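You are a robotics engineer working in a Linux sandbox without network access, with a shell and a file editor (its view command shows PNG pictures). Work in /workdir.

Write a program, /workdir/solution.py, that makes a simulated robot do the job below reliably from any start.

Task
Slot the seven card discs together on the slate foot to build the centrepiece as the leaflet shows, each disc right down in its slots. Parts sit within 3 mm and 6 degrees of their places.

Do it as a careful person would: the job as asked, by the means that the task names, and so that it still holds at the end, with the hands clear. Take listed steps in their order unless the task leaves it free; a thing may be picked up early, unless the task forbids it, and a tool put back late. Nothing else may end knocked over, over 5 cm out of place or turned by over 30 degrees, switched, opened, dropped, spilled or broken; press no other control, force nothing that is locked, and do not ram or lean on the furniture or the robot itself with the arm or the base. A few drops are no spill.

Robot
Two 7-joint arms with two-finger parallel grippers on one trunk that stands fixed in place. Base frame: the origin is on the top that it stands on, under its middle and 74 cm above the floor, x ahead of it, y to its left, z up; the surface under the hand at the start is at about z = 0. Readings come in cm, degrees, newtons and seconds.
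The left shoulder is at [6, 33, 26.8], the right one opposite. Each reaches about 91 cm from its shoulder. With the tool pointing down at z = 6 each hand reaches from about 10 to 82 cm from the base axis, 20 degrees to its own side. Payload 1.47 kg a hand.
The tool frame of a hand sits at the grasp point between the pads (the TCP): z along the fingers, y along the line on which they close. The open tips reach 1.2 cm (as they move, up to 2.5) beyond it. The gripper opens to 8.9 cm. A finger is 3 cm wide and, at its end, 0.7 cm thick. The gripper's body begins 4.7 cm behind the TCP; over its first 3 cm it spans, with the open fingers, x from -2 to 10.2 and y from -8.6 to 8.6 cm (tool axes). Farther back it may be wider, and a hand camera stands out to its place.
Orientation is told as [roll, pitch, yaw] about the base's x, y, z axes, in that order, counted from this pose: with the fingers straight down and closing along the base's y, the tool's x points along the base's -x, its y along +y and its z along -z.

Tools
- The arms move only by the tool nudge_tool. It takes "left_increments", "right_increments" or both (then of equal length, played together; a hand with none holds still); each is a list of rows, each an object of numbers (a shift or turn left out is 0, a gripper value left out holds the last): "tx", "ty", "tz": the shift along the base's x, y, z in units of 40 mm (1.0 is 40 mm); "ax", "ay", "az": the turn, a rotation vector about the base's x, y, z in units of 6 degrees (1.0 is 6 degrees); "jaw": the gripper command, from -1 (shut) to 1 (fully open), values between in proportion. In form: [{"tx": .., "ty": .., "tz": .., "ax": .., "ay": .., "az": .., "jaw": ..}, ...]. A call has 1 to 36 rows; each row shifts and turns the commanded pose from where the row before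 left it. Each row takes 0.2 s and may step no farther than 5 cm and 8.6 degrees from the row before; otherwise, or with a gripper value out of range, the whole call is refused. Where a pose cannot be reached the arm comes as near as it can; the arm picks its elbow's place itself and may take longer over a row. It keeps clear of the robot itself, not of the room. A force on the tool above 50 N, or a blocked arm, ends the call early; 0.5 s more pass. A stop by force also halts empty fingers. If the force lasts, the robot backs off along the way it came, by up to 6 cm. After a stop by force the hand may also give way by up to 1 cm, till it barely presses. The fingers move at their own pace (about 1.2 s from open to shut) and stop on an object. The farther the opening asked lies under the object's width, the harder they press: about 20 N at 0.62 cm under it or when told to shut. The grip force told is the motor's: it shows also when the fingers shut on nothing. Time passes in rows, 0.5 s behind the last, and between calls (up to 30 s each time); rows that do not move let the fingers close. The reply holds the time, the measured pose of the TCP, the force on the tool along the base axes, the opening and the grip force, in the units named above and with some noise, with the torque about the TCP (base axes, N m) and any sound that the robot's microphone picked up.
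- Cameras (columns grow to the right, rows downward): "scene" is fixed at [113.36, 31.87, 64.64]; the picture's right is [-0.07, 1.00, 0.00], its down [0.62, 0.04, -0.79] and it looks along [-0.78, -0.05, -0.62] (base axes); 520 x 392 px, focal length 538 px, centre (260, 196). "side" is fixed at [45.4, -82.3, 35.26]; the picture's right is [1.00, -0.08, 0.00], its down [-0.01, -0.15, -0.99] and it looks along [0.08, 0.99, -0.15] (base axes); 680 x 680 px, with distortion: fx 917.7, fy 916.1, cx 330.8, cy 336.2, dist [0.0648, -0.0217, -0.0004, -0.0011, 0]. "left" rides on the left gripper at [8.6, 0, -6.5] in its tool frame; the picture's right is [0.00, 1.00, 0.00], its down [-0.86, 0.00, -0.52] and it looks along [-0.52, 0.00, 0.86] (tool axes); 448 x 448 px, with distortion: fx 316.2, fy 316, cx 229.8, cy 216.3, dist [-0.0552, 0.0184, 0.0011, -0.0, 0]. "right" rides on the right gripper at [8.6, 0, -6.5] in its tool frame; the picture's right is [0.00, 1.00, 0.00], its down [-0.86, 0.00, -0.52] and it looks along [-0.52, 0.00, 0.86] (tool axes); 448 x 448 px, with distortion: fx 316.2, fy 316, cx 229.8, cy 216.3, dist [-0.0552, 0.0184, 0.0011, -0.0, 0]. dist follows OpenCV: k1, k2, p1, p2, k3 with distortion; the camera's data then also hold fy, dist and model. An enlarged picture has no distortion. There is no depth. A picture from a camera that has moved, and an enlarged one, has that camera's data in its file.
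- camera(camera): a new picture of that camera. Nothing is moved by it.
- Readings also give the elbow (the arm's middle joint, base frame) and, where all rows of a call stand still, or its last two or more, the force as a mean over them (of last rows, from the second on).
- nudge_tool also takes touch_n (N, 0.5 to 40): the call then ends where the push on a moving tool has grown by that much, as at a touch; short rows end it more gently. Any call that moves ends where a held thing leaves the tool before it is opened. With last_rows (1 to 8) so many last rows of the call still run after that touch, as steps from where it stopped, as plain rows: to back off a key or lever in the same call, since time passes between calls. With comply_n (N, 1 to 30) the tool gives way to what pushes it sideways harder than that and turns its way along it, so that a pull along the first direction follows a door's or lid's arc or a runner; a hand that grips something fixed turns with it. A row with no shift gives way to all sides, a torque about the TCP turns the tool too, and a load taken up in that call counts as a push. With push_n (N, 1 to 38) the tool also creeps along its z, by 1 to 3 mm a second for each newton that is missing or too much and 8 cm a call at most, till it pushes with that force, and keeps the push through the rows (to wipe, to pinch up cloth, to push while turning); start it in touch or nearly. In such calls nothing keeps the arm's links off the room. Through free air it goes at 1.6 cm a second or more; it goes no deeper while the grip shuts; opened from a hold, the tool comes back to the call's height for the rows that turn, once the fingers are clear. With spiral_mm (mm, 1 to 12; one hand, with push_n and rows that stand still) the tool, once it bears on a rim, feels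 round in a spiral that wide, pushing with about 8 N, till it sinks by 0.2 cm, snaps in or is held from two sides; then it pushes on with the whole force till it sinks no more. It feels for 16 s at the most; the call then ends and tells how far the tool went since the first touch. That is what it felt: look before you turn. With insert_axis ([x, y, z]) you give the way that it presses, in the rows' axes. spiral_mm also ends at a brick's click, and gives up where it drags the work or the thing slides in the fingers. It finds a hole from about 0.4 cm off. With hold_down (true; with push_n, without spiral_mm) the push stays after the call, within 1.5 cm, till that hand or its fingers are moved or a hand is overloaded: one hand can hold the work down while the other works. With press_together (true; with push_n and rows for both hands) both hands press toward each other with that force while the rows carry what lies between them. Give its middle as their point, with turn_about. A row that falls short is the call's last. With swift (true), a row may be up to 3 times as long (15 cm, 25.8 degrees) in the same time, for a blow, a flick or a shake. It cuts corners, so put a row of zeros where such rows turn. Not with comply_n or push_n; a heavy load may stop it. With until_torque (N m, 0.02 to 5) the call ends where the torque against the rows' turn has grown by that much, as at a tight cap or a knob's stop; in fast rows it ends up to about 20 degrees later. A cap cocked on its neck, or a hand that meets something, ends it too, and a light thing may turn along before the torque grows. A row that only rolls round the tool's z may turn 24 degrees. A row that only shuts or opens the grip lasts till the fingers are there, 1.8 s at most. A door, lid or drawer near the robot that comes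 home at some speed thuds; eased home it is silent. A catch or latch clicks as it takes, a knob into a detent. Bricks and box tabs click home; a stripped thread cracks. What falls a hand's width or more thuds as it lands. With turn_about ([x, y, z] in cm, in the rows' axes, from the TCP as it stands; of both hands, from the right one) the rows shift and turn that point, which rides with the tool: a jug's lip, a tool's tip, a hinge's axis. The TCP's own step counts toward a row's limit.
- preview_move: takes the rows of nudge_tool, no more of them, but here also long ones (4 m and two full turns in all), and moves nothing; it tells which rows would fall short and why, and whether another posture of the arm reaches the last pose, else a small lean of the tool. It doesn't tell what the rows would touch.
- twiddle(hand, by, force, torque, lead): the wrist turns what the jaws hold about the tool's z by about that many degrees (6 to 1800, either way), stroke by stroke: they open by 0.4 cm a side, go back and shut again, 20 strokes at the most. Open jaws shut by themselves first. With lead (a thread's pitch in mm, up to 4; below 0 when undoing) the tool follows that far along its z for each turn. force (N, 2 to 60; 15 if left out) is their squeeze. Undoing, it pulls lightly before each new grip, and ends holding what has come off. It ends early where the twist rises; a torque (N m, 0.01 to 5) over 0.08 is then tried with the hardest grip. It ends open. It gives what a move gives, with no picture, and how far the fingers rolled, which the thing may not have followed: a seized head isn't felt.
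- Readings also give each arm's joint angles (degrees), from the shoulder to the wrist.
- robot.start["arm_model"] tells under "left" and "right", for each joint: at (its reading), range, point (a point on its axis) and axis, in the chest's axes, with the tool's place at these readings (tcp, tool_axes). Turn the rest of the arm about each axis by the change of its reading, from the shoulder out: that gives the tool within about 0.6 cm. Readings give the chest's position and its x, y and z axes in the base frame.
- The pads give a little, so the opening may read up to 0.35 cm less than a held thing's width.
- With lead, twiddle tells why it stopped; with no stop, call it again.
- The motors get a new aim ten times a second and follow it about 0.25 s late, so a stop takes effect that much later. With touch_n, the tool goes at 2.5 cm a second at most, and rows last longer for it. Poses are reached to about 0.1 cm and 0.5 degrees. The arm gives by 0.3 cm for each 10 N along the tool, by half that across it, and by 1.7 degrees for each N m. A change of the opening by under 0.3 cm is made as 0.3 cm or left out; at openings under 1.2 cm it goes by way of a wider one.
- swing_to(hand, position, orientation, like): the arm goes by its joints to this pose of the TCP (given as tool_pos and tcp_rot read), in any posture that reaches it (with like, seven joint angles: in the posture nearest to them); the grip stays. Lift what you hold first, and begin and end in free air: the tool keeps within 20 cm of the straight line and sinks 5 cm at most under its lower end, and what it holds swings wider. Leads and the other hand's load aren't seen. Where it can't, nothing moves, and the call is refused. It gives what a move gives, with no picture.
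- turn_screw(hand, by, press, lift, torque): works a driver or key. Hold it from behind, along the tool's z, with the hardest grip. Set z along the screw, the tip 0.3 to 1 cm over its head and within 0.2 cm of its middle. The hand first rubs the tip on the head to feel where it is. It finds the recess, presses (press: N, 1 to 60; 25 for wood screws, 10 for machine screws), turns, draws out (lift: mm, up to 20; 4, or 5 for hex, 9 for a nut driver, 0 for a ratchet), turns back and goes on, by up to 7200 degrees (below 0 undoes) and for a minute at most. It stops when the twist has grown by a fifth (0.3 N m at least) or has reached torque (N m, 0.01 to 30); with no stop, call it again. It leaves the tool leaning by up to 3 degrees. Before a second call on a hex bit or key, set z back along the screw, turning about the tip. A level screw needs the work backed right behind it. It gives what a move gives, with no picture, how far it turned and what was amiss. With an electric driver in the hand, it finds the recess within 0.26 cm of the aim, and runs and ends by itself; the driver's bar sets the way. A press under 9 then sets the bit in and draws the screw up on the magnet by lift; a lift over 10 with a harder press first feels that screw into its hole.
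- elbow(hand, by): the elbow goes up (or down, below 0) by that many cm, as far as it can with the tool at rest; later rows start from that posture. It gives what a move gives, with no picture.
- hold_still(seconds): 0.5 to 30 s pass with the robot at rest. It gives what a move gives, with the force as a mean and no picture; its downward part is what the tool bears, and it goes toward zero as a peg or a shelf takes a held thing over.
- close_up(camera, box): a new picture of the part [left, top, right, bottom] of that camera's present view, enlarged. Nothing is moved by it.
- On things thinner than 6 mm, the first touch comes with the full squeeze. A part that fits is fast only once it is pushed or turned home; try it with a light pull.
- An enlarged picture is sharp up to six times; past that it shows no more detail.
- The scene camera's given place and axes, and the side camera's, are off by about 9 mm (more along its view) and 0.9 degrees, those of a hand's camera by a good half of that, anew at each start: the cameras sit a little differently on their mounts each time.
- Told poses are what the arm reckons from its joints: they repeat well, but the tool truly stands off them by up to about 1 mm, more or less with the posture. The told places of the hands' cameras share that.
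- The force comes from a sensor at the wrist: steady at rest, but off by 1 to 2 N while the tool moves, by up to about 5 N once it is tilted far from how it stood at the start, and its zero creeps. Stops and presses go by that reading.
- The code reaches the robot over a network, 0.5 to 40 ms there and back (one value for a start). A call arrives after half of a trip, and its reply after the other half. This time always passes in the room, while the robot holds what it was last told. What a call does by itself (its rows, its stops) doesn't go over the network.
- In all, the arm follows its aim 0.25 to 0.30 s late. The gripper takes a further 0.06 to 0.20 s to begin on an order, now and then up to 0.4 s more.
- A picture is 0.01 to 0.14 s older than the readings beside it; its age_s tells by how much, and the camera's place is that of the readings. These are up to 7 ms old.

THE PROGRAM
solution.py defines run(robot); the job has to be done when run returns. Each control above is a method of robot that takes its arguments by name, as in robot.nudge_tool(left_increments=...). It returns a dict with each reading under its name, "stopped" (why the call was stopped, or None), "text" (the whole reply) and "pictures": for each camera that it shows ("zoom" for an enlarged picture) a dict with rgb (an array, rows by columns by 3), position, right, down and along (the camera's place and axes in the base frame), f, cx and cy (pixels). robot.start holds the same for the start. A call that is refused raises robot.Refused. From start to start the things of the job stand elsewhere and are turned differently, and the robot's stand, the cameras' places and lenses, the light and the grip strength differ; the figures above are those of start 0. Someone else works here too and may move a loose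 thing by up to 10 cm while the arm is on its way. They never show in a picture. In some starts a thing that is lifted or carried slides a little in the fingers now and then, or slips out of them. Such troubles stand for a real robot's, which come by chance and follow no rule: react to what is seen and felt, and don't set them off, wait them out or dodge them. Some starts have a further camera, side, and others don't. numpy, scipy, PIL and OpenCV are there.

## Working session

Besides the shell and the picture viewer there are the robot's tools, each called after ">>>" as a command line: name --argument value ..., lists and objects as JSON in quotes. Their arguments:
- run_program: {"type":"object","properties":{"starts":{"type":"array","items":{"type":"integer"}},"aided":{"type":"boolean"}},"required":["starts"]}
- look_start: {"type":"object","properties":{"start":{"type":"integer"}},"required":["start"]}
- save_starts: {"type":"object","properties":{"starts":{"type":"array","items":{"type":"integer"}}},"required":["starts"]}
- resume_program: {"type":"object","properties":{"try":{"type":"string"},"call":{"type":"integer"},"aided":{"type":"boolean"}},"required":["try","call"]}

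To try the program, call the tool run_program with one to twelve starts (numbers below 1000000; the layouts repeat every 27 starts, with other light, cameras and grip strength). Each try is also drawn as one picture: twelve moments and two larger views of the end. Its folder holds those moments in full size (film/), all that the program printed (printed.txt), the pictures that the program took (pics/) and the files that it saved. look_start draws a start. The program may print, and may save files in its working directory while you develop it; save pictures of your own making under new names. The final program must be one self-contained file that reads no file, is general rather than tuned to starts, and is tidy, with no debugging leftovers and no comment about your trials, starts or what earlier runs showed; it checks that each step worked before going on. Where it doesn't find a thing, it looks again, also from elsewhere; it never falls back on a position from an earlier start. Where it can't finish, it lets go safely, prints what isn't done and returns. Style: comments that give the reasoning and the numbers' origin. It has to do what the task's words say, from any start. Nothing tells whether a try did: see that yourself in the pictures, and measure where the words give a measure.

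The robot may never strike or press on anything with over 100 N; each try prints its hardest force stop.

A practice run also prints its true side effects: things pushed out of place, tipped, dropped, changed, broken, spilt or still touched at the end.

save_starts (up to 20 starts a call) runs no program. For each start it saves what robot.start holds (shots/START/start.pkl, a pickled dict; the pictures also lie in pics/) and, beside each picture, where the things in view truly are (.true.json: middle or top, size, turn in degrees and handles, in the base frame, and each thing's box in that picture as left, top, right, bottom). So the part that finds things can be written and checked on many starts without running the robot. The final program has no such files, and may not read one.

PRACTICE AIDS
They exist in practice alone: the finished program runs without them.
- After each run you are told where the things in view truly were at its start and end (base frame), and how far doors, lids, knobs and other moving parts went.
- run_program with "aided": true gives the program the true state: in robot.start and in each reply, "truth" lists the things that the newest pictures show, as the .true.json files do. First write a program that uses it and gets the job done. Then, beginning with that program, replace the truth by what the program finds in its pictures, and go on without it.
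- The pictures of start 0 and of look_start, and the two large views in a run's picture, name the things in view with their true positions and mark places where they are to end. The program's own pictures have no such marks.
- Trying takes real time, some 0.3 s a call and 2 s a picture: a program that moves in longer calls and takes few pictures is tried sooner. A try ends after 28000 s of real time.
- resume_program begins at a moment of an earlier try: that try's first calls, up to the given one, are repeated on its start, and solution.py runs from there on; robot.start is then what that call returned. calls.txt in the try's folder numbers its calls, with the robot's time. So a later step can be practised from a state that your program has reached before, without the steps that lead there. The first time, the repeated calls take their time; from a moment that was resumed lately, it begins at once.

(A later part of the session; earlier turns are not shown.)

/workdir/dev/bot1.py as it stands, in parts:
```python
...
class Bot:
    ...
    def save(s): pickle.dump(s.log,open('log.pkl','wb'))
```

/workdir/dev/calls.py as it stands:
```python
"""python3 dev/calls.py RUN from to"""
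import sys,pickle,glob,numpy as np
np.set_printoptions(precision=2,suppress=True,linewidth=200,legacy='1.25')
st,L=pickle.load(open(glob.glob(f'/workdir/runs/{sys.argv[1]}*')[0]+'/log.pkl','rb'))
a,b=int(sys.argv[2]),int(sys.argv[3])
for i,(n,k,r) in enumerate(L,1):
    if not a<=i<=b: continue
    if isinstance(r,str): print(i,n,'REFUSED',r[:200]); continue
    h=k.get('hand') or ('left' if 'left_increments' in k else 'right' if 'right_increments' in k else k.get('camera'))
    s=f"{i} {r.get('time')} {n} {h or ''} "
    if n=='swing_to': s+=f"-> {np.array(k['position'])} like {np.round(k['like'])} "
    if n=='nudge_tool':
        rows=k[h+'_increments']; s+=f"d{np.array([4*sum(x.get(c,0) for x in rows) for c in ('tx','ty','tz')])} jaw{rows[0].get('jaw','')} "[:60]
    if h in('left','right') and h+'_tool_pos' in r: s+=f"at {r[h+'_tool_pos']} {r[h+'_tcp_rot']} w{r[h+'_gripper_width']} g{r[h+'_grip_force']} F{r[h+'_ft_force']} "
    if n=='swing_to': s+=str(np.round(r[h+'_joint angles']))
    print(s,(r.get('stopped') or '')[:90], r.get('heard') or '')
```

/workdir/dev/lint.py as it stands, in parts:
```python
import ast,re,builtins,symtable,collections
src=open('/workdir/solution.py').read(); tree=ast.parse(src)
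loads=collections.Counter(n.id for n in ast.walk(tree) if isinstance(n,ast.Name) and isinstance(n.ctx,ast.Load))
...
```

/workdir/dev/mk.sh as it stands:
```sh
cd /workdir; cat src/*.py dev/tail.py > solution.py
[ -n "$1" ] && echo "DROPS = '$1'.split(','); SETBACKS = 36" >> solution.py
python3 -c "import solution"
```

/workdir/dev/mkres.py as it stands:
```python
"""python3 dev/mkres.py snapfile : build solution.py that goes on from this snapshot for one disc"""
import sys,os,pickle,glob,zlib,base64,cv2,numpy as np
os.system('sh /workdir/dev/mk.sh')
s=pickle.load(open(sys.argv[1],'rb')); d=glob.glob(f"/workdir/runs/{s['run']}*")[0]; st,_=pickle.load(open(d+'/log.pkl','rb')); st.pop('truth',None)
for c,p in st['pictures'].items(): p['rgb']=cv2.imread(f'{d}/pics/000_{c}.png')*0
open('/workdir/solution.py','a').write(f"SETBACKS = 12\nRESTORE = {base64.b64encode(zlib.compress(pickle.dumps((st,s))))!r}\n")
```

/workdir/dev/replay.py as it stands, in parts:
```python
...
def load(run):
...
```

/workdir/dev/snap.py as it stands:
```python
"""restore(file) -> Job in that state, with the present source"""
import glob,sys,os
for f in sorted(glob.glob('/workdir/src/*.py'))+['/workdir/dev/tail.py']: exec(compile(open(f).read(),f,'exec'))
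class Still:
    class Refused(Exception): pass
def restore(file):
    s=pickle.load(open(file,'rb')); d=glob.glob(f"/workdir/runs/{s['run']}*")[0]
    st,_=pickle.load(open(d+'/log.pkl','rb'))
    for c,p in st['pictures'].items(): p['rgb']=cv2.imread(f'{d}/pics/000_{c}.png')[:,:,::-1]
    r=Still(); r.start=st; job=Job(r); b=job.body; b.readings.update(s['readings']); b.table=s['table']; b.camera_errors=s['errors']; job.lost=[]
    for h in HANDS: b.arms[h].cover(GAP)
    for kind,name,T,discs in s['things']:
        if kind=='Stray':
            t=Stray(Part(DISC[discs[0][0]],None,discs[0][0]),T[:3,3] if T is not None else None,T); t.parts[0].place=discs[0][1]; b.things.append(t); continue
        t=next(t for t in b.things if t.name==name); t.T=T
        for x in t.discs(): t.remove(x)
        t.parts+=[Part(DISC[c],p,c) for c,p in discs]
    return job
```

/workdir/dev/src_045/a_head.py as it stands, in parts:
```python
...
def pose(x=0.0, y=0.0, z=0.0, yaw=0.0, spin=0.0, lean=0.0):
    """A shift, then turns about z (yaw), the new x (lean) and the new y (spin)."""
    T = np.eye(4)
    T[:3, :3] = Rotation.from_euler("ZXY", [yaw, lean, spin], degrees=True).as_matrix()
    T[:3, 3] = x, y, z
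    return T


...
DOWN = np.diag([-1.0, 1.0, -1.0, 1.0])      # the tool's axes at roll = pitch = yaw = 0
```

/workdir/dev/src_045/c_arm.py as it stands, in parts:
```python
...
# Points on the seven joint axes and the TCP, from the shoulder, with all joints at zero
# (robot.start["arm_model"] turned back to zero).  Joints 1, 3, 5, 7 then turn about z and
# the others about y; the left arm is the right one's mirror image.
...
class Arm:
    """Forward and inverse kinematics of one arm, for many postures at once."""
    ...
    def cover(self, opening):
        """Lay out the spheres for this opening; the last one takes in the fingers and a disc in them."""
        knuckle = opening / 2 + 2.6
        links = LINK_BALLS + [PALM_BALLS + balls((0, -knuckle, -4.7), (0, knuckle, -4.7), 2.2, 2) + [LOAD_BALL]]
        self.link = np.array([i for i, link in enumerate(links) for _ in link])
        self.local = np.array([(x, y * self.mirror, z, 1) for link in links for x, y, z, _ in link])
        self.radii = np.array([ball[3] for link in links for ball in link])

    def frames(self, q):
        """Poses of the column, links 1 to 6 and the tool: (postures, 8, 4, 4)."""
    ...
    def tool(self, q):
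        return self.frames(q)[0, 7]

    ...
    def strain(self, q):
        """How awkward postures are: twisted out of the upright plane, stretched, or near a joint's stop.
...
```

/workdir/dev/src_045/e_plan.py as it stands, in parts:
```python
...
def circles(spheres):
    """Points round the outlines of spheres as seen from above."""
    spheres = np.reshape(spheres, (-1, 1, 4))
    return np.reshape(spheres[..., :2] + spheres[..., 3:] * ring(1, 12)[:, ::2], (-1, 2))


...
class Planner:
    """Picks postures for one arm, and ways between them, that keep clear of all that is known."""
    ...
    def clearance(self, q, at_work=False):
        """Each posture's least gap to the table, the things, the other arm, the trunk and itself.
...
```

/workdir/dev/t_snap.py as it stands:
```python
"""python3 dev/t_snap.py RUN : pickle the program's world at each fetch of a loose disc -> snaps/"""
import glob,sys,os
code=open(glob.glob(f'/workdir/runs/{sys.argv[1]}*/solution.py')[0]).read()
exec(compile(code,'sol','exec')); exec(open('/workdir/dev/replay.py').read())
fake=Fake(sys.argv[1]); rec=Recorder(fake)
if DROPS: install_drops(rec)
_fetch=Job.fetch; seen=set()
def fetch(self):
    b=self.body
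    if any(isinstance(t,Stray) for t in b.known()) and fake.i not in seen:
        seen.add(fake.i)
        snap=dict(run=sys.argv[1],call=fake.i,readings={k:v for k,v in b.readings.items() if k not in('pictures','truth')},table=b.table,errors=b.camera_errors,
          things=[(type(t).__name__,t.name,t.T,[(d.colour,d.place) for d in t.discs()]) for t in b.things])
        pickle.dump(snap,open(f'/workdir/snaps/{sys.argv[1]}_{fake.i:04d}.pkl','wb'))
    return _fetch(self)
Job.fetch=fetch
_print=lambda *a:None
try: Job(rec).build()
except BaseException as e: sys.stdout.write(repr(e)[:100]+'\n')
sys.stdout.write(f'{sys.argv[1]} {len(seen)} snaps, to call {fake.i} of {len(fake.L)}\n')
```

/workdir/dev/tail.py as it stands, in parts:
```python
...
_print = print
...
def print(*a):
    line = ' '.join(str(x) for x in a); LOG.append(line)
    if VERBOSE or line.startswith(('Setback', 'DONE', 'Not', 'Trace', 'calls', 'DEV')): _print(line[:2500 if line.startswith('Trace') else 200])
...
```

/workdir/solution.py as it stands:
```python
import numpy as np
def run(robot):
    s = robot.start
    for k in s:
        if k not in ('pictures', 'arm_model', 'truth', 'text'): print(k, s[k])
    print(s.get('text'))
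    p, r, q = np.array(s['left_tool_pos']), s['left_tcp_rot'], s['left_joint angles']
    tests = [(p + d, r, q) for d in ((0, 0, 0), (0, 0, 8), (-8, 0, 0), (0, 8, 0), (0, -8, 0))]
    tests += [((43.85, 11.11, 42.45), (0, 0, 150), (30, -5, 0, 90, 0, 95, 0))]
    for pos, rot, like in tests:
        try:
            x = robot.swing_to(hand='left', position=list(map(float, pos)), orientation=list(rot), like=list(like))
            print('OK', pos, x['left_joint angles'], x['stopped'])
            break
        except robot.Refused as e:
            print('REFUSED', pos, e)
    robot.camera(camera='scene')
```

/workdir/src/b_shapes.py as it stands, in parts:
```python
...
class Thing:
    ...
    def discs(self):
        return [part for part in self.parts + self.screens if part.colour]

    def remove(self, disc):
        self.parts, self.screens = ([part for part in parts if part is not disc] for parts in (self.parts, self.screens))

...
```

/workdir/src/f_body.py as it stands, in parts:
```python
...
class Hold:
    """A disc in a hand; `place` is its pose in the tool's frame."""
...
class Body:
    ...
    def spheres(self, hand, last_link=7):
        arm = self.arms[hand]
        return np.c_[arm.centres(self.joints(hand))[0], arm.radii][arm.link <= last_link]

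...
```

```bash
cd /workdir && cat src/a_head.py src/b_shapes.py src/c_arm.py > solution.py && cat >> solution.py <<'EOF'

def run(robot):
    s = robot.start
    import pickle
    st = pickle.loads(bytes.fromhex("MODEL"))
    arm = Arm(st['left'], [0, 0, 26.8]); q0 = np.array(s['left_joint angles'])
    rng = np.random.default_rng(1); cur = q0
    def go(q):
        T = arm.tool(q); o = Rotation.from_matrix((T @ DOWN)[:3, :3]).as_euler("xyz", degrees=True)
        return robot.swing_to(hand='left', position=T[:3, 3].tolist(), orientation=o.tolist(), like=q.tolist())
    ds = [(0,-10,0,-20,-110,130,-98), (0,-10,0,-15,-60,80,0), (0,-10,0,-15,0,60,0), (0,-10,0,-15,-40,0,0), (0,-8,0,-10,0,0,-60), (0,-8,0,-10,0,25,0), (0,-8,0,-10,0,0,0)]
    for d in ds:
        try:
            x = go(q0 + d); print('OK', d, x['left_joint angles'], x['stopped'])
            x = go(q0); print('  back', x['left_joint angles'], x['stopped'])
        except robot.Refused as e:
            print('REFUSED', d, e)
EOF
python3 - <<'EOF'
import pickle
st,L=pickle.load(open('/workdir/runs/047_start106/log.pkl','rb'))
m={'left':{k:(v if isinstance(v,list) else v) for k,v in st['arm_model']['left'].items()}}
print(m['left']['range'])
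s=open('/workdir/solution.py').read().replace('MODEL',pickle.dumps(m,protocol=2).hex()); open('/workdir/solution.py','w').write(s)
import collections,glob,re
c=collections.Counter()
for d in sorted(glob.glob('/workdir/runs/0[34]*/log.pkl')):
    st,L=pickle.load(open(d,'rb'))
    for n,k,r in L:
        if isinstance(r,str): c[re.sub(r'[-\d.]+','N',r)[:200]]+=1
for k,v in c.most_common(): print(v,k)
EOF
```

```text
[[-175.0, 175.0], [-116.0, 118.0], [-175.0, 175.0], [-3.0, 181.0], [-175.0, 175.0], [-95.0, 178.0], [-175.0, 175.0]]
88 it found no way there; nothing moved
```

>>> resume_program --try "046_start106" --call 144 --aided true

```text
start 106: the program ran to its end; ended at 219 s after 11 calls; force stops 0; side effects: cp white1 is still touched; picture: runs/049_start106/film.png
truly, at the start (base frame, cm): slate foot middle [19.6, -11.4, 2.8], turned -71.0 degrees; slotted disc middle [17.3, 13.0, 4.2], turned -95.0 degrees; slotted disc middle [27.9, -24.7, 4.2], turned -64.0 degrees; slotted disc middle [22.7, 12.5, 4.2], turned -95.0 degrees; slotted disc middle [18.0, -29.5, 4.2], turned -64.0 degrees; slotted disc middle [11.8, 13.5, 4.2], turned -95.0 degrees; slotted disc middle [23.0, -27.1, 4.2], turned -64.0 degrees; slotted disc middle [28.2, 12.1, 4.2], turned -95.0 degrees; leaflet middle [53.1, -3.9, 13.3], turned -89.0 degrees; disc rack middle [23.0, -27.2, 0.8], turned -64.0 degrees; disc rack middle [20.0, 12.7, 0.8], turned -95.0 degrees
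truly, at the end (base frame, cm): slate foot middle [19.6, -11.4, 2.8], turned -71.0 degrees; slotted disc middle [19.0, -9.5, 5.6], turned -161.0 degrees; slotted disc middle [20.3, -13.3, 5.6], turned 20.0 degrees; slotted disc middle [45.5, -8.7, 32.6], turned 164.0 degrees; slotted disc middle [18.0, -29.5, 4.2], turned -64.0 degrees; slotted disc middle [11.8, 13.5, 4.2], turned -95.0 degrees; slotted disc middle [23.0, -27.1, 4.2], turned -64.0 degrees; slotted disc middle [28.2, 12.1, 4.2], turned -95.0 degrees; leaflet middle [53.1, -3.9, 13.3], turned -89.0 degrees; disc rack middle [23.0, -27.2, 0.8], turned -64.0 degrees
REFUSED (0, -10, 0, -20, -110, 130, -98) it found no way there; nothing moved
REFUSED (0, -10, 0, -15, -60, 80, 0) it found no way there; nothing moved
REFUSED (0, -10, 0, -15, 0, 60, 0) it found no way there; nothing moved
OK (0, -10, 0, -15, -40, 0, 0) [52.2, -4.8, 17.1, 94.9, 71.6, -39.9, 96.9] None
  back [50.3, 5.3, 19.1, 110.6, 110.1, -40.3, 98.5] None
OK (0, -8, 0, -10, 0, 0, -60) [47.8, -3.3, 21.1, 100.7, 110.9, -39.3, 38.0] None
  back [48.8, 5.3, 20.6, 110.2, 110.5, -40.5, 97.7] None
OK (0, -8, 0, -10, 0, 25, 0) [47.9, -3.1, 20.8, 100.0, 113.3, -14.3, 95.5] None
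  back [47.1, 5.2, 22.4, 110.5, 110.1, -40.4, 98.1] None
OK (0, -8, 0, -10, 0, 0, 0) [46.0, -3.1, 22.7, 100.4, 111.3, -39.4, 97.7] None
  back [45.9, 5.1, 23.7, 111.0, 109.5, -40.4, 99.1] None
```

```bash
cd /workdir && cat > dev/t_106.py <<'EOF'
exec(open('/workdir/dev/snap.py').read())
d=glob.glob("/workdir/runs/047_start106")[0]
st,L=pickle.load(open(d+'/log.pkl','rb'))
for c,p in st['pictures'].items(): p['rgb']=cv2.imread(f'{d}/pics/000_{c}.png')[:,:,::-1]
r=Still(); r.start=st; job=Job(r); b=job.body
arm=b.arms['left']; arm.cover(GAP)
q0=np.array([54.0, 5.0, 15.2, 110.5, 110.7, -39.9, 98.0]); qr=np.array([90.2, -5.4, -89.9, 90.0, -0.5, 95.0, 0.4])
b.readings['left_joint angles']=q0; b.readings['right_joint angles']=qr
pl=Planner(arm,[],np.vstack([b.fixtures,b.spheres('right')]),ConvexHull(circles([(0,0,200)])),0,3,[])
for dq in [(0,-10,0,-20,-110,130,-98), (0,-10,0,-15,-60,80,0), (0,-10,0,-15,0,60,0), (0,-10,0,-15,-40,0,0), (0,-8,0,-10,0,0,-60), (0,-8,0,-10,0,25,0), (0,-8,0,-10,0,0,0)]:
    q=np.linspace(q0,q0+dq,21); tool=arm.frames(q)[:,7,:3,3]
    _print(dq,'bow',np.linalg.norm(tool-np.linspace(tool[0],tool[-1],21),axis=1).max().round(1),'sag',(min(tool[0,2],tool[-1,2])-tool[:,2].min()).round(1),'gap',pl.clearance(q).min().round(1),'end',tool[-1], 'strain', arm.strain(q[[0,-1]]))
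EOF
python3 dev/t_106.py; python3 - <<'EOF'
import pickle,glob,numpy as np
np.set_printoptions(precision=0,suppress=True,linewidth=200)
n=0;tot=0; J=[]
for d in sorted(glob.glob('/workdir/runs/0[34]*/log.pkl')):
    st,L=pickle.load(open(d,'rb')); R=dict(st)
    for i,(nm,k,r) in enumerate(L):
        if nm=='swing_to':
            tot+=1; a=np.array(R[k['hand']+'_joint angles']); J.append((*a,*k['like'],isinstance(r,str)))
            if isinstance(r,str) and n<90: n+=1; print(d[14:26],i+1,k['hand'],a,np.array(k['like']))
        if not isinstance(r,str): R.update(r)
J=np.array(J); print(tot); np.save('/workdir/dev/swings.npy',J)
EOF
```

```text
030_start1/l 12 left [  57.   -5.   -0.   67.    0.  118. -128.] [  75.   22.   17.   65.   -6.   95. -105.]
030_start1/l 14 left [  68.   12.   12.   65.   -4.  104. -113.] [  75.   22.   17.   65.   -6.   95. -105.]
030_start1/l 16 left [  68.   12.   12.   65.   -4.  103. -113.] [  75.   22.   17.   65.   -6.   95. -105.]
030_start20/ 23 left [ 86.  -9.   1.  75.   0. 114. -90.] [ 87.  24.  -0.  60.   0.  96. -90.]
030_start20/ 25 left [ 86.  -9.   1.  75.   0. 114. -90.] [ 87.  24.  -0.  60.   0.  96. -90.]
030_start20/ 27 left [ 86.  -6.   1.  68.   0. 117. -90.] [ 87.  24.  -0.  60.   0.  96. -90.]
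030_start26/ 158 left [ 77.  22.   2. 116.   4.  10.  -7.] [115.  -8. -36. 104.  -0.  90.  88.]
031_start13/ 127 right [ 18. -14.  11. 135.  71. 107. -54.] [ 73. -10.   0. 141.   2.  50.  66.]
031_start13/ 128 right [ 18. -14.  11. 135.  71. 107. -54.] [ 74.  -9.  -1. 117.   2.  73.  67.]
031_start13/ 130 right [ 14. -16.  13. 131.  73. 110. -50.] [ 73. -10.   0. 141.   2.  50.  66.]
031_start13/ 540 right [-40. -43.   8.  78.  33. 135.  -1.] [-122.  -73.  -14.   95.  -15.  111.   25.]
031_start13/ 851 left [ 106.  -21.  -16.   80.  -14.  125. -112.] [ 134.  -53.    1.  105.    5.   98. -121.]
031_start13/ 1770 right [116.  49. 151. 120. -19. 105.   1.] [106.  41. 162.  39. -40. 144. -29.]
031_start19/ 308 right [-35. -22.   1. 157.   4.  45. 113.] [-21. -66.  -9. 165.  47. 102. -88.]
031_start6/l 336 right [  67.    8.   -0.  144. -150.   69. -100.] [ 56.   5.   1. 132.  -0.  43.  57.]
031_start6/l 686 right [  48.   35.   17.   74.  -15.   52. -159.] [ 41.  -1.   7. 131.  49.  46. 114.]
032_start16/ 98 right [ 51.  -0.  18. 121.  -2.  39. 100.] [  45.    8.   -0.  153.  147.   75. -122.]
035_start16/ 66 right [ 49.   8.   5. 111.  42.  60.  92.] [  57.    4.    1.  111.  -19.   35. -114.]
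037_start17/ 24 left [-104.  -84.    2.  107.    4.  157.  -85.] [-68. -28.  12.  32.  50. 173.   6.]
037_start17/ 100 right [ 67.   3.  18. 141. -26.   5.  28.] [ 69. -23.   0. 121.  15.  76. -65.]
038_start1/l 102 left [ 52.  16.  17.  92. -74.   4.  -3.] [70. 27.  1. 90. 17. 64. 84.]
038_start1/l 103 left [ 52.  16.  17.  92. -74.   4.  -3.] [69. 24.  1. 80. 16. 75. 87.]
038_start1/l 104 left [ 52.  16.  17.  92. -74.   4.  -3.] [70. 28.  0. 73. 16. 79. 88.]
038_start1/l 238 left [  76.   22.    1.   96.  -21.   67. -138.] [76. 35. -1. 68.  1. 77. 96.]
038_start1/l 240 left [  75.   19.    2.   88.  -20.   78. -142.] [76. 35. -1. 68.  1. 77. 96.]
038_start12/ 23 left [ 71.   0.  18.  53.  -0. 126. -28.] [ 89.  26.  -0.  57.   0.  97. -28.]
038_start12/ 25 left [ 71.   0.  18.  53.  -0. 127. -28.] [ 89.  26.  -0.  57.   0.  97. -28.]
038_start12/ 27 left [ 71.   0.  18.  53.  -0. 127. -28.] [ 89.  26.  -0.  57.   0.  97. -28.]
038_start23/ 225 right [ 146.  -33.  -41.   96.  -30.   97. -111.] [  92.   -2.   17.   70.  -49.  102. -154.]
038_start7/l 11 right [ 54. -17.   9.  96.   2. 102.  50.] [42. -6. 22. 98.  2. 88. 51.]
038_start7/l 13 right [ 54. -17.   9.  96.   3. 102.  50.] [42. -6. 22. 98.  2. 88. 51.]
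038_start7/l 15 right [ 54. -17.   9.  96.   3. 102.  50.] [42. -6. 22. 98.  2. 88. 51.]
038_start7/l 18 right [ 54. -17.   9.  96.   2. 102.  50.] [60.  3. 12. 88. -1. 89. 29.]
038_start7/l 20 right [56. -8. 11. 92.  1. 96. 41.] [60.  3. 12. 88. -1. 89. 29.]
038_start7/l 22 right [56. -8. 11. 93.  1. 96. 41.] [60.  3. 12. 88. -1. 89. 29.]
038_start7/l 40 left [126.  -4. -22.  90.   1.  95.  -0.] [ 90.  22.  -0.  63.   0.  95. -52.]
038_start7/l 42 left [100.  13.  -5.  72.  -0.  95. -34.] [ 90.  22.  -0.  63.   0.  95. -52.]
038_start7/l 44 left [ 99.   0.  -4.  80.  -1.  99. -34.] [ 90.  22.  -0.  63.   0.  95. -52.]
038_start7/l 53 right [ 68.   9. -33.  36.  -4.  82. -23.] [ 87.   7.  34.  42. -22.  83.  11.]
038_start7/l 54 right [ 68.   9. -33.  36.  -4.  82. -23.] [114.   2.  -2.  34.  -5.  84.  -9.]
039_start22/ 298 left [  9.   1.  21. 106. 108.  -1. -74.] [-21. -23.  24. 133.  10.  69. -42.]
039_start22/ 299 left [  9.   1.  21. 106. 108.  -1. -74.] [20. 22.  1. 30.  9. 56. 26.]
039_start22/ 300 left [  9.   1.  21. 106. 108.  -1. -74.] [-16. -13.  24. 100.  42.  67. -53.]
039_start22/ 301 left [  9.   1.  21. 106. 108.  -1. -74.] [  7.  -9.  10. 105.  34.  37. -24.]
039_start22/ 302 left [  9.   1.  21. 106. 108.  -1. -74.] [-13. -11.  24. 101.  51.  58. -56.]
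039_start22/ 303 left [  9.   1.  21. 106. 108.  -1. -74.] [23.  9.  1. 69. 28. 29.  6.]
039_start22/ 304 left [  9.   1.  21. 106. 108.  -1. -74.] [ 4.  5. 10. 70.  9. 61. -0.]
039_start25/ 158 right [ 78.   2.  -2. 125.   3.  53.  80.] [  42.   17.   -1.  109.   58.  123. -108.]
039_start25/ 159 right [ 78.   2.  -2. 125.   3.  53.  80.] [ 40.  12.   1. 104.  63. 129. -97.]
039_start25/ 160 right [ 78.   2.  -2. 125.   3.  53.  80.] [ 39.   8.  -0.  93.  75. 135. -78.]
039_start25/ 161 right [ 78.   2.  -2. 125.   3.  53.  80.] [ 32.   4.   6.  97.  74. 136. -80.]
039_start25/ 162 right [ 78.   2.  -2. 125.   3.  53.  80.] [ 48.   9. -14.  73.  98. 141. -50.]
040_start1/l 67 left [  82.   -8.  -16.  110.  -20.   63. -141.] [ 59.  12.  15. 115.  66.  -1. -96.]
040_start1/l 305 left [  12.   19.  107.   91.   16.   55. -112.] [ 89.  -3. -17. 124.   3.  84. -40.]
040_start1/l 306 left [  12.   19.  107.   91.   16.   55. -112.] [ 82.  19.   8.  98.  14.  96. 110.]
040_start1/l 308 left [ 15.  44.  78. 112.  21.  85. -35.] [ 55.  31.  20.  65.  28. 118. 104.]
040_start1/l 350 right [ 86. -40. -33.  42. -22. 142.  11.] [108. -63.  19.  48. -17. 142. -11.]
040_start23/ 288 right [ 39.   8.  47. 101. -12. 102.   0.] [-27.  48. 132. 107. -35. 107. -68.]
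040_start23/ 289 right [ 39.   8.  47. 101. -12. 102.   0.] [ -1.  30. 101.  92. -25. 112. -51.]
040_start23/ 290 right [ 39.   8.  47. 101. -12. 102.   0.] [  1.  30. 100.  99. -25. 110. -41.]
040_start23/ 291 right [ 39.   8.  47. 101. -12. 102.   0.] [-24.  52. 132. 108. -39. 109. -65.]
040_start25/ 337 right [ 69.  10.  14. 124.  -3.  48.  -0.] [-21. -38.  48.  95.  29. 110.  11.]
040_start7/l 11 right [ 54. -18.   9.  96.   3. 101.  50.] [42. -6. 22. 98.  2. 88. 51.]
040_start7/l 13 right [ 53. -18.   9.  96.   3. 101.  50.] [42. -6. 22. 98.  2. 88. 51.]
040_start7/l 15 right [ 53. -18.   9.  96.   3. 101.  50.] [42. -6. 22. 98.  2. 88. 51.]
040_start7/l 18 right [ 53. -18.   9.  96.   3. 101.  50.] [60.  3. 12. 88. -1. 89. 29.]
040_start7/l 20 right [55. -9. 11. 93.  1. 95. 40.] [60.  3. 12. 88. -1. 89. 29.]
040_start7/l 22 right [55. -9. 11. 93.  1. 95. 40.] [60.  3. 12. 88. -1. 89. 29.]
040_start7/l 43 left [ 93.  -4.   2.  65.   1. 120. -33.] [ 90.  22.  -0.  63.   0.  95. -52.]
040_start7/l 45 left [ 91.   5.   2.  64.   0. 111. -40.] [ 90.  22.  -0.  63.   0.  95. -52.]
040_start7/l 47 left [ 89.  -5.   2.  66.   1. 119. -45.] [ 90.  22.  -0.  63.   0.  95. -52.]
040_start7/l 258 left [101.  -6. -13.  79.   0. 106. -42.] [ 92.  19.  -1.  67.   0.  94. -59.]
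040_start7/l 260 left [103. -11. -11.  81.  -0. 110. -58.] [ 92.  19.  -1.  67.   0.  94. -59.]
040_start7/l 262 left [102.  -6. -11.  70.   0. 116. -59.] [ 92.  19.  -1.  67.   0.  94. -59.]
040_start7/l 266 left [ 84.   0. -14.  53.   0. 126.  41.] [71. 29. -1. 52.  0. 99. 40.]
040_start7/l 268 left [ 84.   0. -14.  53.   0. 126.  40.] [71. 29. -1. 52.  0. 99. 40.]
040_start7/l 270 left [ 84.   0. -14.  53.   0. 126.  40.] [71. 29. -1. 52.  0. 99. 40.]
041_start24/ 609 left [ 88. -23.   2. 123.   1.  80. -32.] [ 89.  12.   1.  99.  -0.  70. -31.]
041_start24/ 611 left [ 88. -23.   2. 123.   1.  80. -32.] [ 89.  12.   1.  99.  -0.  70. -31.]
041_start24/ 613 left [ 88. -23.   2. 123.   1.  80. -32.] [ 89.  12.   1.  99.  -0.  70. -31.]
041_start24/ 792 left [ 75.   7.   5.  74.  -0.  99. 117.] [ 80.  27.  -1.  55.   0.  98. 117.]
041_start24/ 794 left [ 75.   7.   5.  74.  -0.  99. 117.] [ 80.  27.  -1.  55.   0.  98. 117.]
041_start24/ 796 left [ 75.   4.   5.  76.  -0.  99. 117.] [ 80.  27.  -1.  55.   0.  98. 117.]
041_start24/ 818 left [ 47. -36.  -5.  92.  -8. 123.  69.] [ 85.  25.   0.  59.  -0.  96. 132.]
041_start24/ 820 left [ 53. -10.   6.  57.  -2. 132.  96.] [ 85.  25.   0.  59.  -0.  96. 132.]
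041_start24/ 822 left [ 74.  15.   4.  58.  -1. 107. 122.] [ 85.  25.   0.  59.  -0.  96. 132.]
047_start106 167 right [ 71.   7.  -1. 120.   0.  53. -16.] [-22. -42.  41. 100.  30. 111. -88.]
047_start109 60 left [  66.   41.    4.   75.  -17.   53. -129.] [70. 37.  1. 79. 15. 65. 84.]
6564Traceback (most recent call last):
  File "/workdir/dev/t_106.py", line 9, in <module>
    pl=Planner(arm,[],np.vstack([b.fixtures,b.spheres('right')]),ConvexHull(circles([(0,0,200)])),0,3,[])
                                                                            ~~~~~~~^^^^^^^^^^^^^
  File "/workdir/src/e_plan.py", line 29, in circles
    spheres = np.reshape(spheres, (-1, 1, 4))
    return _wrapfunc(a, 'reshape', shape, order=order)
    return _wrapit(obj, method, *args, **kwds)
    result = getattr(arr, method)(*args, **kwds)
ValueError: cannot reshape array of size 3 into shape (1,4)
```

```bash
cd /workdir && sed -i 's/circles(\[(0,0,200)\])/circles([(0,0,0,200)])/' dev/t_106.py && python3 dev/t_106.py; python3 - <<'EOF'
import numpy as np
np.set_printoptions(precision=0,suppress=True,linewidth=200)
J=np.load('/workdir/dev/swings.npy'); a,b,r=J[:,:7],J[:,7:14],J[:,14]>0
for lo,hi in ((-95,-30),(-30,-15),(-15,0),(0,15),(15,30),(30,60),(60,180)):
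    m=(a[:,5]>=lo)&(a[:,5]<hi); print('from j6',lo,hi,m.sum(),r[m].sum(), '| to', ((b[:,5]>=lo)&(b[:,5]<hi)).sum(), r[(b[:,5]>=lo)&(b[:,5]<hi)].sum())
for lo,hi in ((0,30),(30,60),(60,90),(90,120),(120,180)):
    m=(abs(a[:,4])>=lo)&(abs(a[:,4])<hi); print('from j5',lo,hi,m.sum(),r[m].sum())
tr=np.abs(b-a)
for lo,hi in ((0,45),(45,90),(90,135),(135,180),(180,360)):
    m=(tr.max(1)>=lo)&(tr.max(1)<hi); print('travel',lo,hi,m.sum(),r[m].sum())
EOF
```

```text
(0, -10, 0, -20, -110, 130, -98) bow 24.3 sag 0.0 gap 3.5 end [ 21.65 -10.    42.67] strain [50.03  1.06]
(0, -10, 0, -15, -60, 80, 0) bow 10.5 sag 0.0 gap -0.6 end [ 19.7  -26.88  56.92] strain [50.03  4.46]
(0, -10, 0, -15, 0, 60, 0) bow 5.6 sag 0.0 gap -1.9 end [ 26.41 -26.57  63.91] strain [50.03  8.7 ]
(0, -10, 0, -15, -40, 0, 0) bow 3.2 sag 0.0 gap 10.7 end [42.4  -8.01 71.23] strain [50.03 47.12]
(0, -8, 0, -10, 0, 0, -60) bow 0.6 sag 0.0 gap 12.1 end [43.   -8.23 50.29] strain [50.03 49.97]
(0, -8, 0, -10, 0, 25, 0) bow 1.5 sag 0.0 gap 6.3 end [ 38.9  -18.5   51.94] strain [50.03  8.7 ]
(0, -8, 0, -10, 0, 0, 0) bow 0.6 sag 0.0 gap 12.1 end [43.   -8.23 50.29] strain [50.03 50.03]
from j6 -95 -30 5 0 | to 3 0
from j6 -30 -15 4 0 | to 4 0
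from j6 -15 0 12 7 | to 8 1
from j6 0 15 40 5 | to 29 0
from j6 15 30 44 0 | to 38 1
from j6 30 60 999 14 | to 1001 8
from j6 60 180 5460 62 | to 5481 78
from j5 0 30 5944 71
from j5 30 60 511 3
from j5 60 90 80 6
from j5 90 120 16 7
from j5 120 180 13 1
travel 0 45 3461 41
travel 45 90 2474 19
travel 90 135 457 14
travel 135 180 124 5
travel 180 360 48 9
```

```bash
cd /workdir && sed -i 's/if any(isinstance(t,Stray) for t in b.known()) and fake.i not in seen:/if (os.environ.get("ALL") or any(isinstance(t,Stray) for t in b.known())) and fake.i not in seen:/' dev/t_snap.py && ALL=1 python3 dev/t_snap.py 047_start106 && ls snaps | grep 047; grep -n "choose\|=====\|Setback" runs/047_start106/full.txt; cat dev/replay.py
```

```text
047_start106 8 snaps, to call 350 of 350
047_start106_0027.pkl
047_start106_0083.pkl
047_start106_0118.pkl
047_start106_0128.pkl
047_start106_0192.pkl
047_start106_0233.pkl
047_start106_0268.pkl
047_start106_0313.pkl
21:===== pink 43.8
22:choose 18.5 rack for 3 left  tilt 0 route 3.4
49:===== pink 115.0
50:choose 43.4 rack for 4 left  tilt 30 route 27.1
70:===== grey 160.9
71:choose 28.7 rack for 4 left  tilt 15 route 12.7
75:Setback: the left hand cannot work there
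81:===== grey 171.8
82:choose 39.8 rack for 4 right  tilt 0 route 24.4
110:===== grey 259.1
111:choose 72.3 rack for 3 right  tilt 30 route 30.8
132:===== green 319.6
133:choose 6.6 rack for 3 left  tilt 0 route 3.5
153:===== green 369.0
154:choose 28.4 rack for 4 right  tilt 0 route 24.1
174:===== gold 449.6
175:choose 21.3 rack for 4 right  tilt 0 route 18.0
"""load(run) -> start, log with pictures put back; Fake(run) replays them in order."""
import pickle,cv2,glob,os
def load(run):
    d=glob.glob(f'/workdir/runs/{run}*')[0]
    st,L=pickle.load(open(d+'/log.pkl','rb'))
    for c,p in st['pictures'].items(): p['rgb']=cv2.imread(f'{d}/pics/000_{c}.png')[:,:,::-1]
    files=iter(sorted((f for f in glob.glob(d+'/pics/*.png') if '/000_' not in f),key=lambda f:int(os.path.basename(f).split('_')[0])))
    for name,k,r in L:
        if isinstance(r,str): continue
        for c,p in r.get('pictures',{}).items():
            p['file']=next(files); assert p['file'].endswith(c+'.png'); p['rgb']=cv2.imread(p['file'])[:,:,::-1]
    return st,L
class Fake:
    class Refused(Exception): pass
    def __init__(s,run): s.start,s.L=load(run); s.i=0
    def __getattr__(s,name):
        def call(**k):
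            if s.i>=len(s.L): raise SystemExit('end of log')
            n,kk,r=s.L[s.i]; s.i+=1
            if n!=name: raise SystemExit(f'diverged at {s.i}: {name} vs {n}')
            if isinstance(r,str): raise s.Refused(r)
            return r
        return call
```

```bash
cd /workdir && cat > dev/mk106.sh <<'XEOF'
cd /workdir; python3 dev/mkres.py snaps/047_start106_0118.pkl
cat >> solution.py <<'EOF'
SETBACKS = 6
_resume = resume
def resume(rec):
    job = _resume(rec); b = job.body
    rack = job.racks[0]; disc = min(rack.discs(), key=lambda d: math.dist((rack.T @ d.place)[:2, 3], (22.7, 12.5)))
    rack.remove(disc); b.load = Hold('left', disc, pose(z=REACH, spin=165))
    return job
EOF
XEOF
sh dev/mk106.sh
```

```text
(no output)
```

>>> resume_program --try "046_start106" --call 144 --aided true

```text
start 106: the program ran to its end; ended at 621 s after 345 calls; force stops 0; side effects: none; picture: runs/050_start106/film.png
truly, at the start (base frame, cm): slate foot middle [19.6, -11.4, 2.8], turned -71.0 degrees; slotted disc middle [17.3, 13.0, 4.2], turned -95.0 degrees; slotted disc middle [27.9, -24.7, 4.2], turned -64.0 degrees; slotted disc middle [22.7, 12.5, 4.2], turned -95.0 degrees; slotted disc middle [18.0, -29.5, 4.2], turned -64.0 degrees; slotted disc middle [11.8, 13.5, 4.2], turned -95.0 degrees; slotted disc middle [23.0, -27.1, 4.2], turned -64.0 degrees; slotted disc middle [28.2, 12.1, 4.2], turned -95.0 degrees; leaflet middle [53.1, -3.9, 13.3], turned -89.0 degrees; disc rack middle [23.0, -27.2, 0.8], turned -64.0 degrees; disc rack middle [20.0, 12.7, 0.8], turned -95.0 degrees
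truly, at the end (base frame, cm): slate foot middle [19.6, -11.4, 2.8], turned -71.0 degrees; slotted disc middle [19.0, -9.5, 5.6], turned -161.0 degrees; slotted disc middle [20.3, -13.3, 5.6], turned 19.0 degrees; slotted disc middle [21.5, -10.7, 9.2], turned 109.0 degrees; slotted disc middle [18.0, -29.5, 4.2], turned -64.0 degrees; slotted disc middle [11.8, 13.5, 4.2], turned -95.0 degrees; slotted disc middle [23.0, -27.1, 4.2], turned -64.0 degrees; slotted disc middle [28.2, 12.1, 4.2], turned -95.0 degrees; disc rack middle [23.0, -27.2, 0.8], turned -64.0 degrees; leaflet middle [53.1, -3.9, 13.3], turned -89.0 degrees; disc rack middle [20.0, 12.7, 0.8], turned -95.0 degrees
Setback: the left arm found no way
DEV at call 14 210.9
Setback: the grey disc does not go into its slots
DEV at call 97 284.2
Setback: the grey disc does not go into its slots
DEV at call 169 380.8
Setback: the grey disc does not go into its slots
DEV at call 274 517.0
Setback: a grey disc was set down
DEV at call 282 529.9
DONE 620.7
calls 345 cpu 89
```

```bash
cd /workdir; python3 dev/calls.py 050_start106 1 30 | cut -c1-240; cut -c1-200 runs/050_start106/full.txt | sed -n 1,70p
```

```text
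1 swing_to REFUSED it found no way there; nothing moved
2 swing_to REFUSED it found no way there; nothing moved
3 swing_to REFUSED it found no way there; nothing moved
4 swing_to REFUSED it found no way there; nothing moved
5 swing_to REFUSED it found no way there; nothing moved
6 swing_to REFUSED it found no way there; nothing moved
7 swing_to REFUSED it found no way there; nothing moved
8 210.9 swing_to left -> [ 40.49 -13.64  63.14] like [ 69. -10.  -1. 107.  68. -21.  71.] at [40.51, -13.6, 63.18] [91.5, -47.8, -139.8] w0.23 g23.5 F[-0.2, 1.2, -1.4] [ 69. -10.  -1. 108.  66. -22.  72.]  
9 swing_to REFUSED it found no way there; nothing moved
10 swing_to REFUSED it found no way there; nothing moved
11 swing_to REFUSED it found no way there; nothing moved
12 swing_to REFUSED it found no way there; nothing moved
13 swing_to REFUSED it found no way there; nothing moved
14 swing_to REFUSED it found no way there; nothing moved
15 swing_to REFUSED it found no way there; nothing moved
16 swing_to REFUSED it found no way there; nothing moved
17 swing_to REFUSED it found no way there; nothing moved
18 213.2 swing_to left -> [ 40.53 -13.61  63.17] like [ 69. -10.  -1. 108.  66. -22.  72.] at [40.52, -13.63, 63.21] [91.4, -47.8, -139.8] w0.23 g23.4 F[-0.3, 1.4, -1.6] [ 69. -10.  -1. 107.  67. -21.  72.]  
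19 swing_to REFUSED it found no way there; nothing moved
20 swing_to REFUSED it found no way there; nothing moved
21 swing_to REFUSED it found no way there; nothing moved
22 swing_to REFUSED it found no way there; nothing moved
23 214.4 swing_to left -> [ 40.52 -13.68  63.22] like [ 69. -10.  -1. 107.  67. -21.  72.] at [40.53, -13.62, 63.19] [91.4, -47.8, -139.8] w0.23 g23.5 F[-0.3, 1.3, -1.7] [ 69. -10.  -1. 107.  67. -21.  72.]  
24 swing_to REFUSED it found no way there; nothing moved
25 swing_to REFUSED it found no way there; nothing moved
26 swing_to REFUSED it found no way there; nothing moved
27 swing_to REFUSED it found no way there; nothing moved
28 216.1 swing_to left -> [ 40.42 -12.95  69.01] like [ 49. -12.  13. 106.  50. -14.  92.] at [40.43, -12.93, 69.02] [98.2, -48.9, -147.0] w0.23 g24.1 F[-0.4, 0.7, -1.9] [ 50. -11.  13. 105.  52. -14.  89.]  
29 swing_to REFUSED it found no way there; nothing moved
30 216.9 swing_to left -> [ 40.43 -12.99  68.97] like [ 50. -11.  13. 105.  52. -14.  89.] at [40.42, -12.94, 69.01] [98.2, -48.9, -147.0] w0.23 g23.3 F[-0.3, 1.3, -1.8] [ 50. -11.  12. 105.  52. -15.  89.]  
   REFUSED swing_to it found no way there; nothing moved
   REFUSED swing_to it found no way there; nothing moved
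   REFUSED swing_to it found no way there; nothing moved
   REFUSED swing_to it found no way there; nothing moved
   REFUSED swing_to it found no way there; nothing moved
   REFUSED swing_to it found no way there; nothing moved
   REFUSED swing_to it found no way there; nothing moved
   REFUSED swing_to it found no way there; nothing moved
   REFUSED swing_to it found no way there; nothing moved
   REFUSED swing_to it found no way there; nothing moved
   REFUSED swing_to it found no way there; nothing moved
   REFUSED swing_to it found no way there; nothing moved
   REFUSED swing_to it found no way there; nothing moved
Setback: the left arm found no way
DEV at call 14 210.9
   REFUSED swing_to it found no way there; nothing moved
   REFUSED swing_to it found no way there; nothing moved
   REFUSED swing_to it found no way there; nothing moved
   REFUSED swing_to it found no way there; nothing moved
   REFUSED swing_to it found no way there; nothing moved
   REFUSED swing_to it found no way there; nothing moved
   REFUSED swing_to it found no way there; nothing moved
   REFUSED swing_to it found no way there; nothing moved
   REFUSED swing_to it found no way there; nothing moved
   REFUSED swing_to it found no way there; nothing moved
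   REFUSED swing_to it found no way there; nothing moved
   REFUSED swing_to it found no way there; nothing moved
   REFUSED swing_to it found no way there; nothing moved
[0] locate foot [ 19.53 -11.48   0.04] [109.4   0.    0. ] support [0.86] 169 
CHECK pink [-0.02  0.04  0.08] [0.31 0.07 0.39] 0.84 0.71
[1] locate foot [ 19.55 -11.47   0.15] [109.8   0.    0. ] support [0.88] 542 
CHECK pink [-0.01  0.01 -0.01] [ 0.17 -0.12 -0.24] 0.87 0.83
[2] in fingers [0.   0.05 2.7 ] [-180. -165.    0.] support [0.86] 90 
[3] locate foot [ 19.54 -11.42   0.14] [109.7   0.    0. ] support [0.92] 660 
[4] locate foot [ 20.23 -11.29   0.01] [109.6   0.    0. ] support [0.83] 965 
   in plane [0.01 0.05 2.55] [0.93 0.93 0.19 0.21]
   in plane slots [0.01 0.05 2.55] [-180.   173.7    0. ] [0.21 0.1  0.12 0.04 0.02 0.02 0.01 0.   0.02 0.   0.01]
   aimed [0.01 0.05 2.55] 165.0
[5] in fingers [0.01 0.05 2.55] [-180. -165.    0.] support [0.89] 89 
[6] locate foot [ 19.55 -11.4    0.09] [109.8   0.    0. ] support [0.94] 635 
[7] locate foot [ 20.18 -11.29   0.03] [109.5   0.    0. ] support [0.75] 746 
   in plane [0.01 0.05 2.63] [0.91 0.91 0.28 0.21]
   in plane slots [0.01 0.05 2.63] [-180.  -172.9    0. ] [0.13 0.09 0.13 0.15 0.02 0.02 0.02 0.01 0.01 0.   0.01]
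   aimed [0.01 0.05 2.63] 165.0
   lowered True [ 0.   -0.    0.97] [-0.2, 0.4, -0.1]
[8] locate foot [ 20.13 -11.32  -0.04] [109.4   0.    0. ] support [0.54] 521 
[9] locate foot [ 19.99 -10.51   0.02] [109.5   0.    0. ] support [0.6] 662 
   in plane [-0.01  0.05  2.62] [0.84 0.84 0.41 0.14]
   in plane slots [0.   0.05 2.64] [ 180. -171.    0.] [0.3  0.2  0.2  0.41 0.35 0.13 0.16 0.27 0.22 0.15 0.03]
   across 0.99
[10] in fingers [-0.01  0.03  2.62] [-180. -165.    0.] support [0.79] 89 
[11] locate foot [ 19.55 -11.48   0.1 ] [109.4   0.    0. ] support [0.58] 565 
[12] locate foot [ 20.21 -11.3    0.01] [109.4   0.    0. ] support [0.69] 747 
   in plane [0.07 0.03 2.61] [0.91 0.91 0.3  0.15]
   in plane slots [0.07 0.03 2.61] [-180.   173.7    0. ] [0.2  0.08 0.1  0.04 0.07 0.02 0.   0.01 0.01 0.01 0.  ]
   aimed [0.07 0.03 2.61] 165.0
   lowered True [ 0.03 -0.03  0.95] [-1.3, 1.2, 1.3]
[13] locate foot [ 20.13 -11.33  -0.04] [109.4   0.    0. ] support [0.53] 513 
[14] locate foot [ 19.98 -10.51   0.02] [109.5   0.    0. ] support [0.58] 659 
   in plane [0.07 0.03 2.6 ] [0.85 0.85 0.37 0.17]
   in plane slots [0.07 0.03 2.6 ] [-180.  -153.5    0. ] [0.25 0.12 0.09 0.3  0.1  0.16 0.21 0.23 0.3  0.18 0.06]
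   across 0.98
[15] in fingers [0.07 0.01 2.6 ] [-180. -165.    0.] support [0.88] 100 
[16] locate foot [ 19.56 -11.38   0.11] [109.5   0.    0. ] support [0.75] 583 
[17] locate foot [ 19.96 -11.4   -0.25] [109.4   0.    0. ] support [0.6] 626 
   in plane [0.02 0.01 2.64] [0.59 0.59 0.16 0.16]
   in plane slots [0.03 0.01 2.63] [-180.   174.1    0. ] [0.24 0.11 0.11 0.05 0.02 0.01 0.01 0.02 0.   0.01 0.01]
   aimed [0.02 0.01 2.64] 165.0
   lowered True [ 0.03 -0.11  1.22] [-0.4, 0.4, 1.0]
[18] locate foot [ 20.1  -11.33  -0.08] [109.3   0.    0. ] support [0.57] 520 
```

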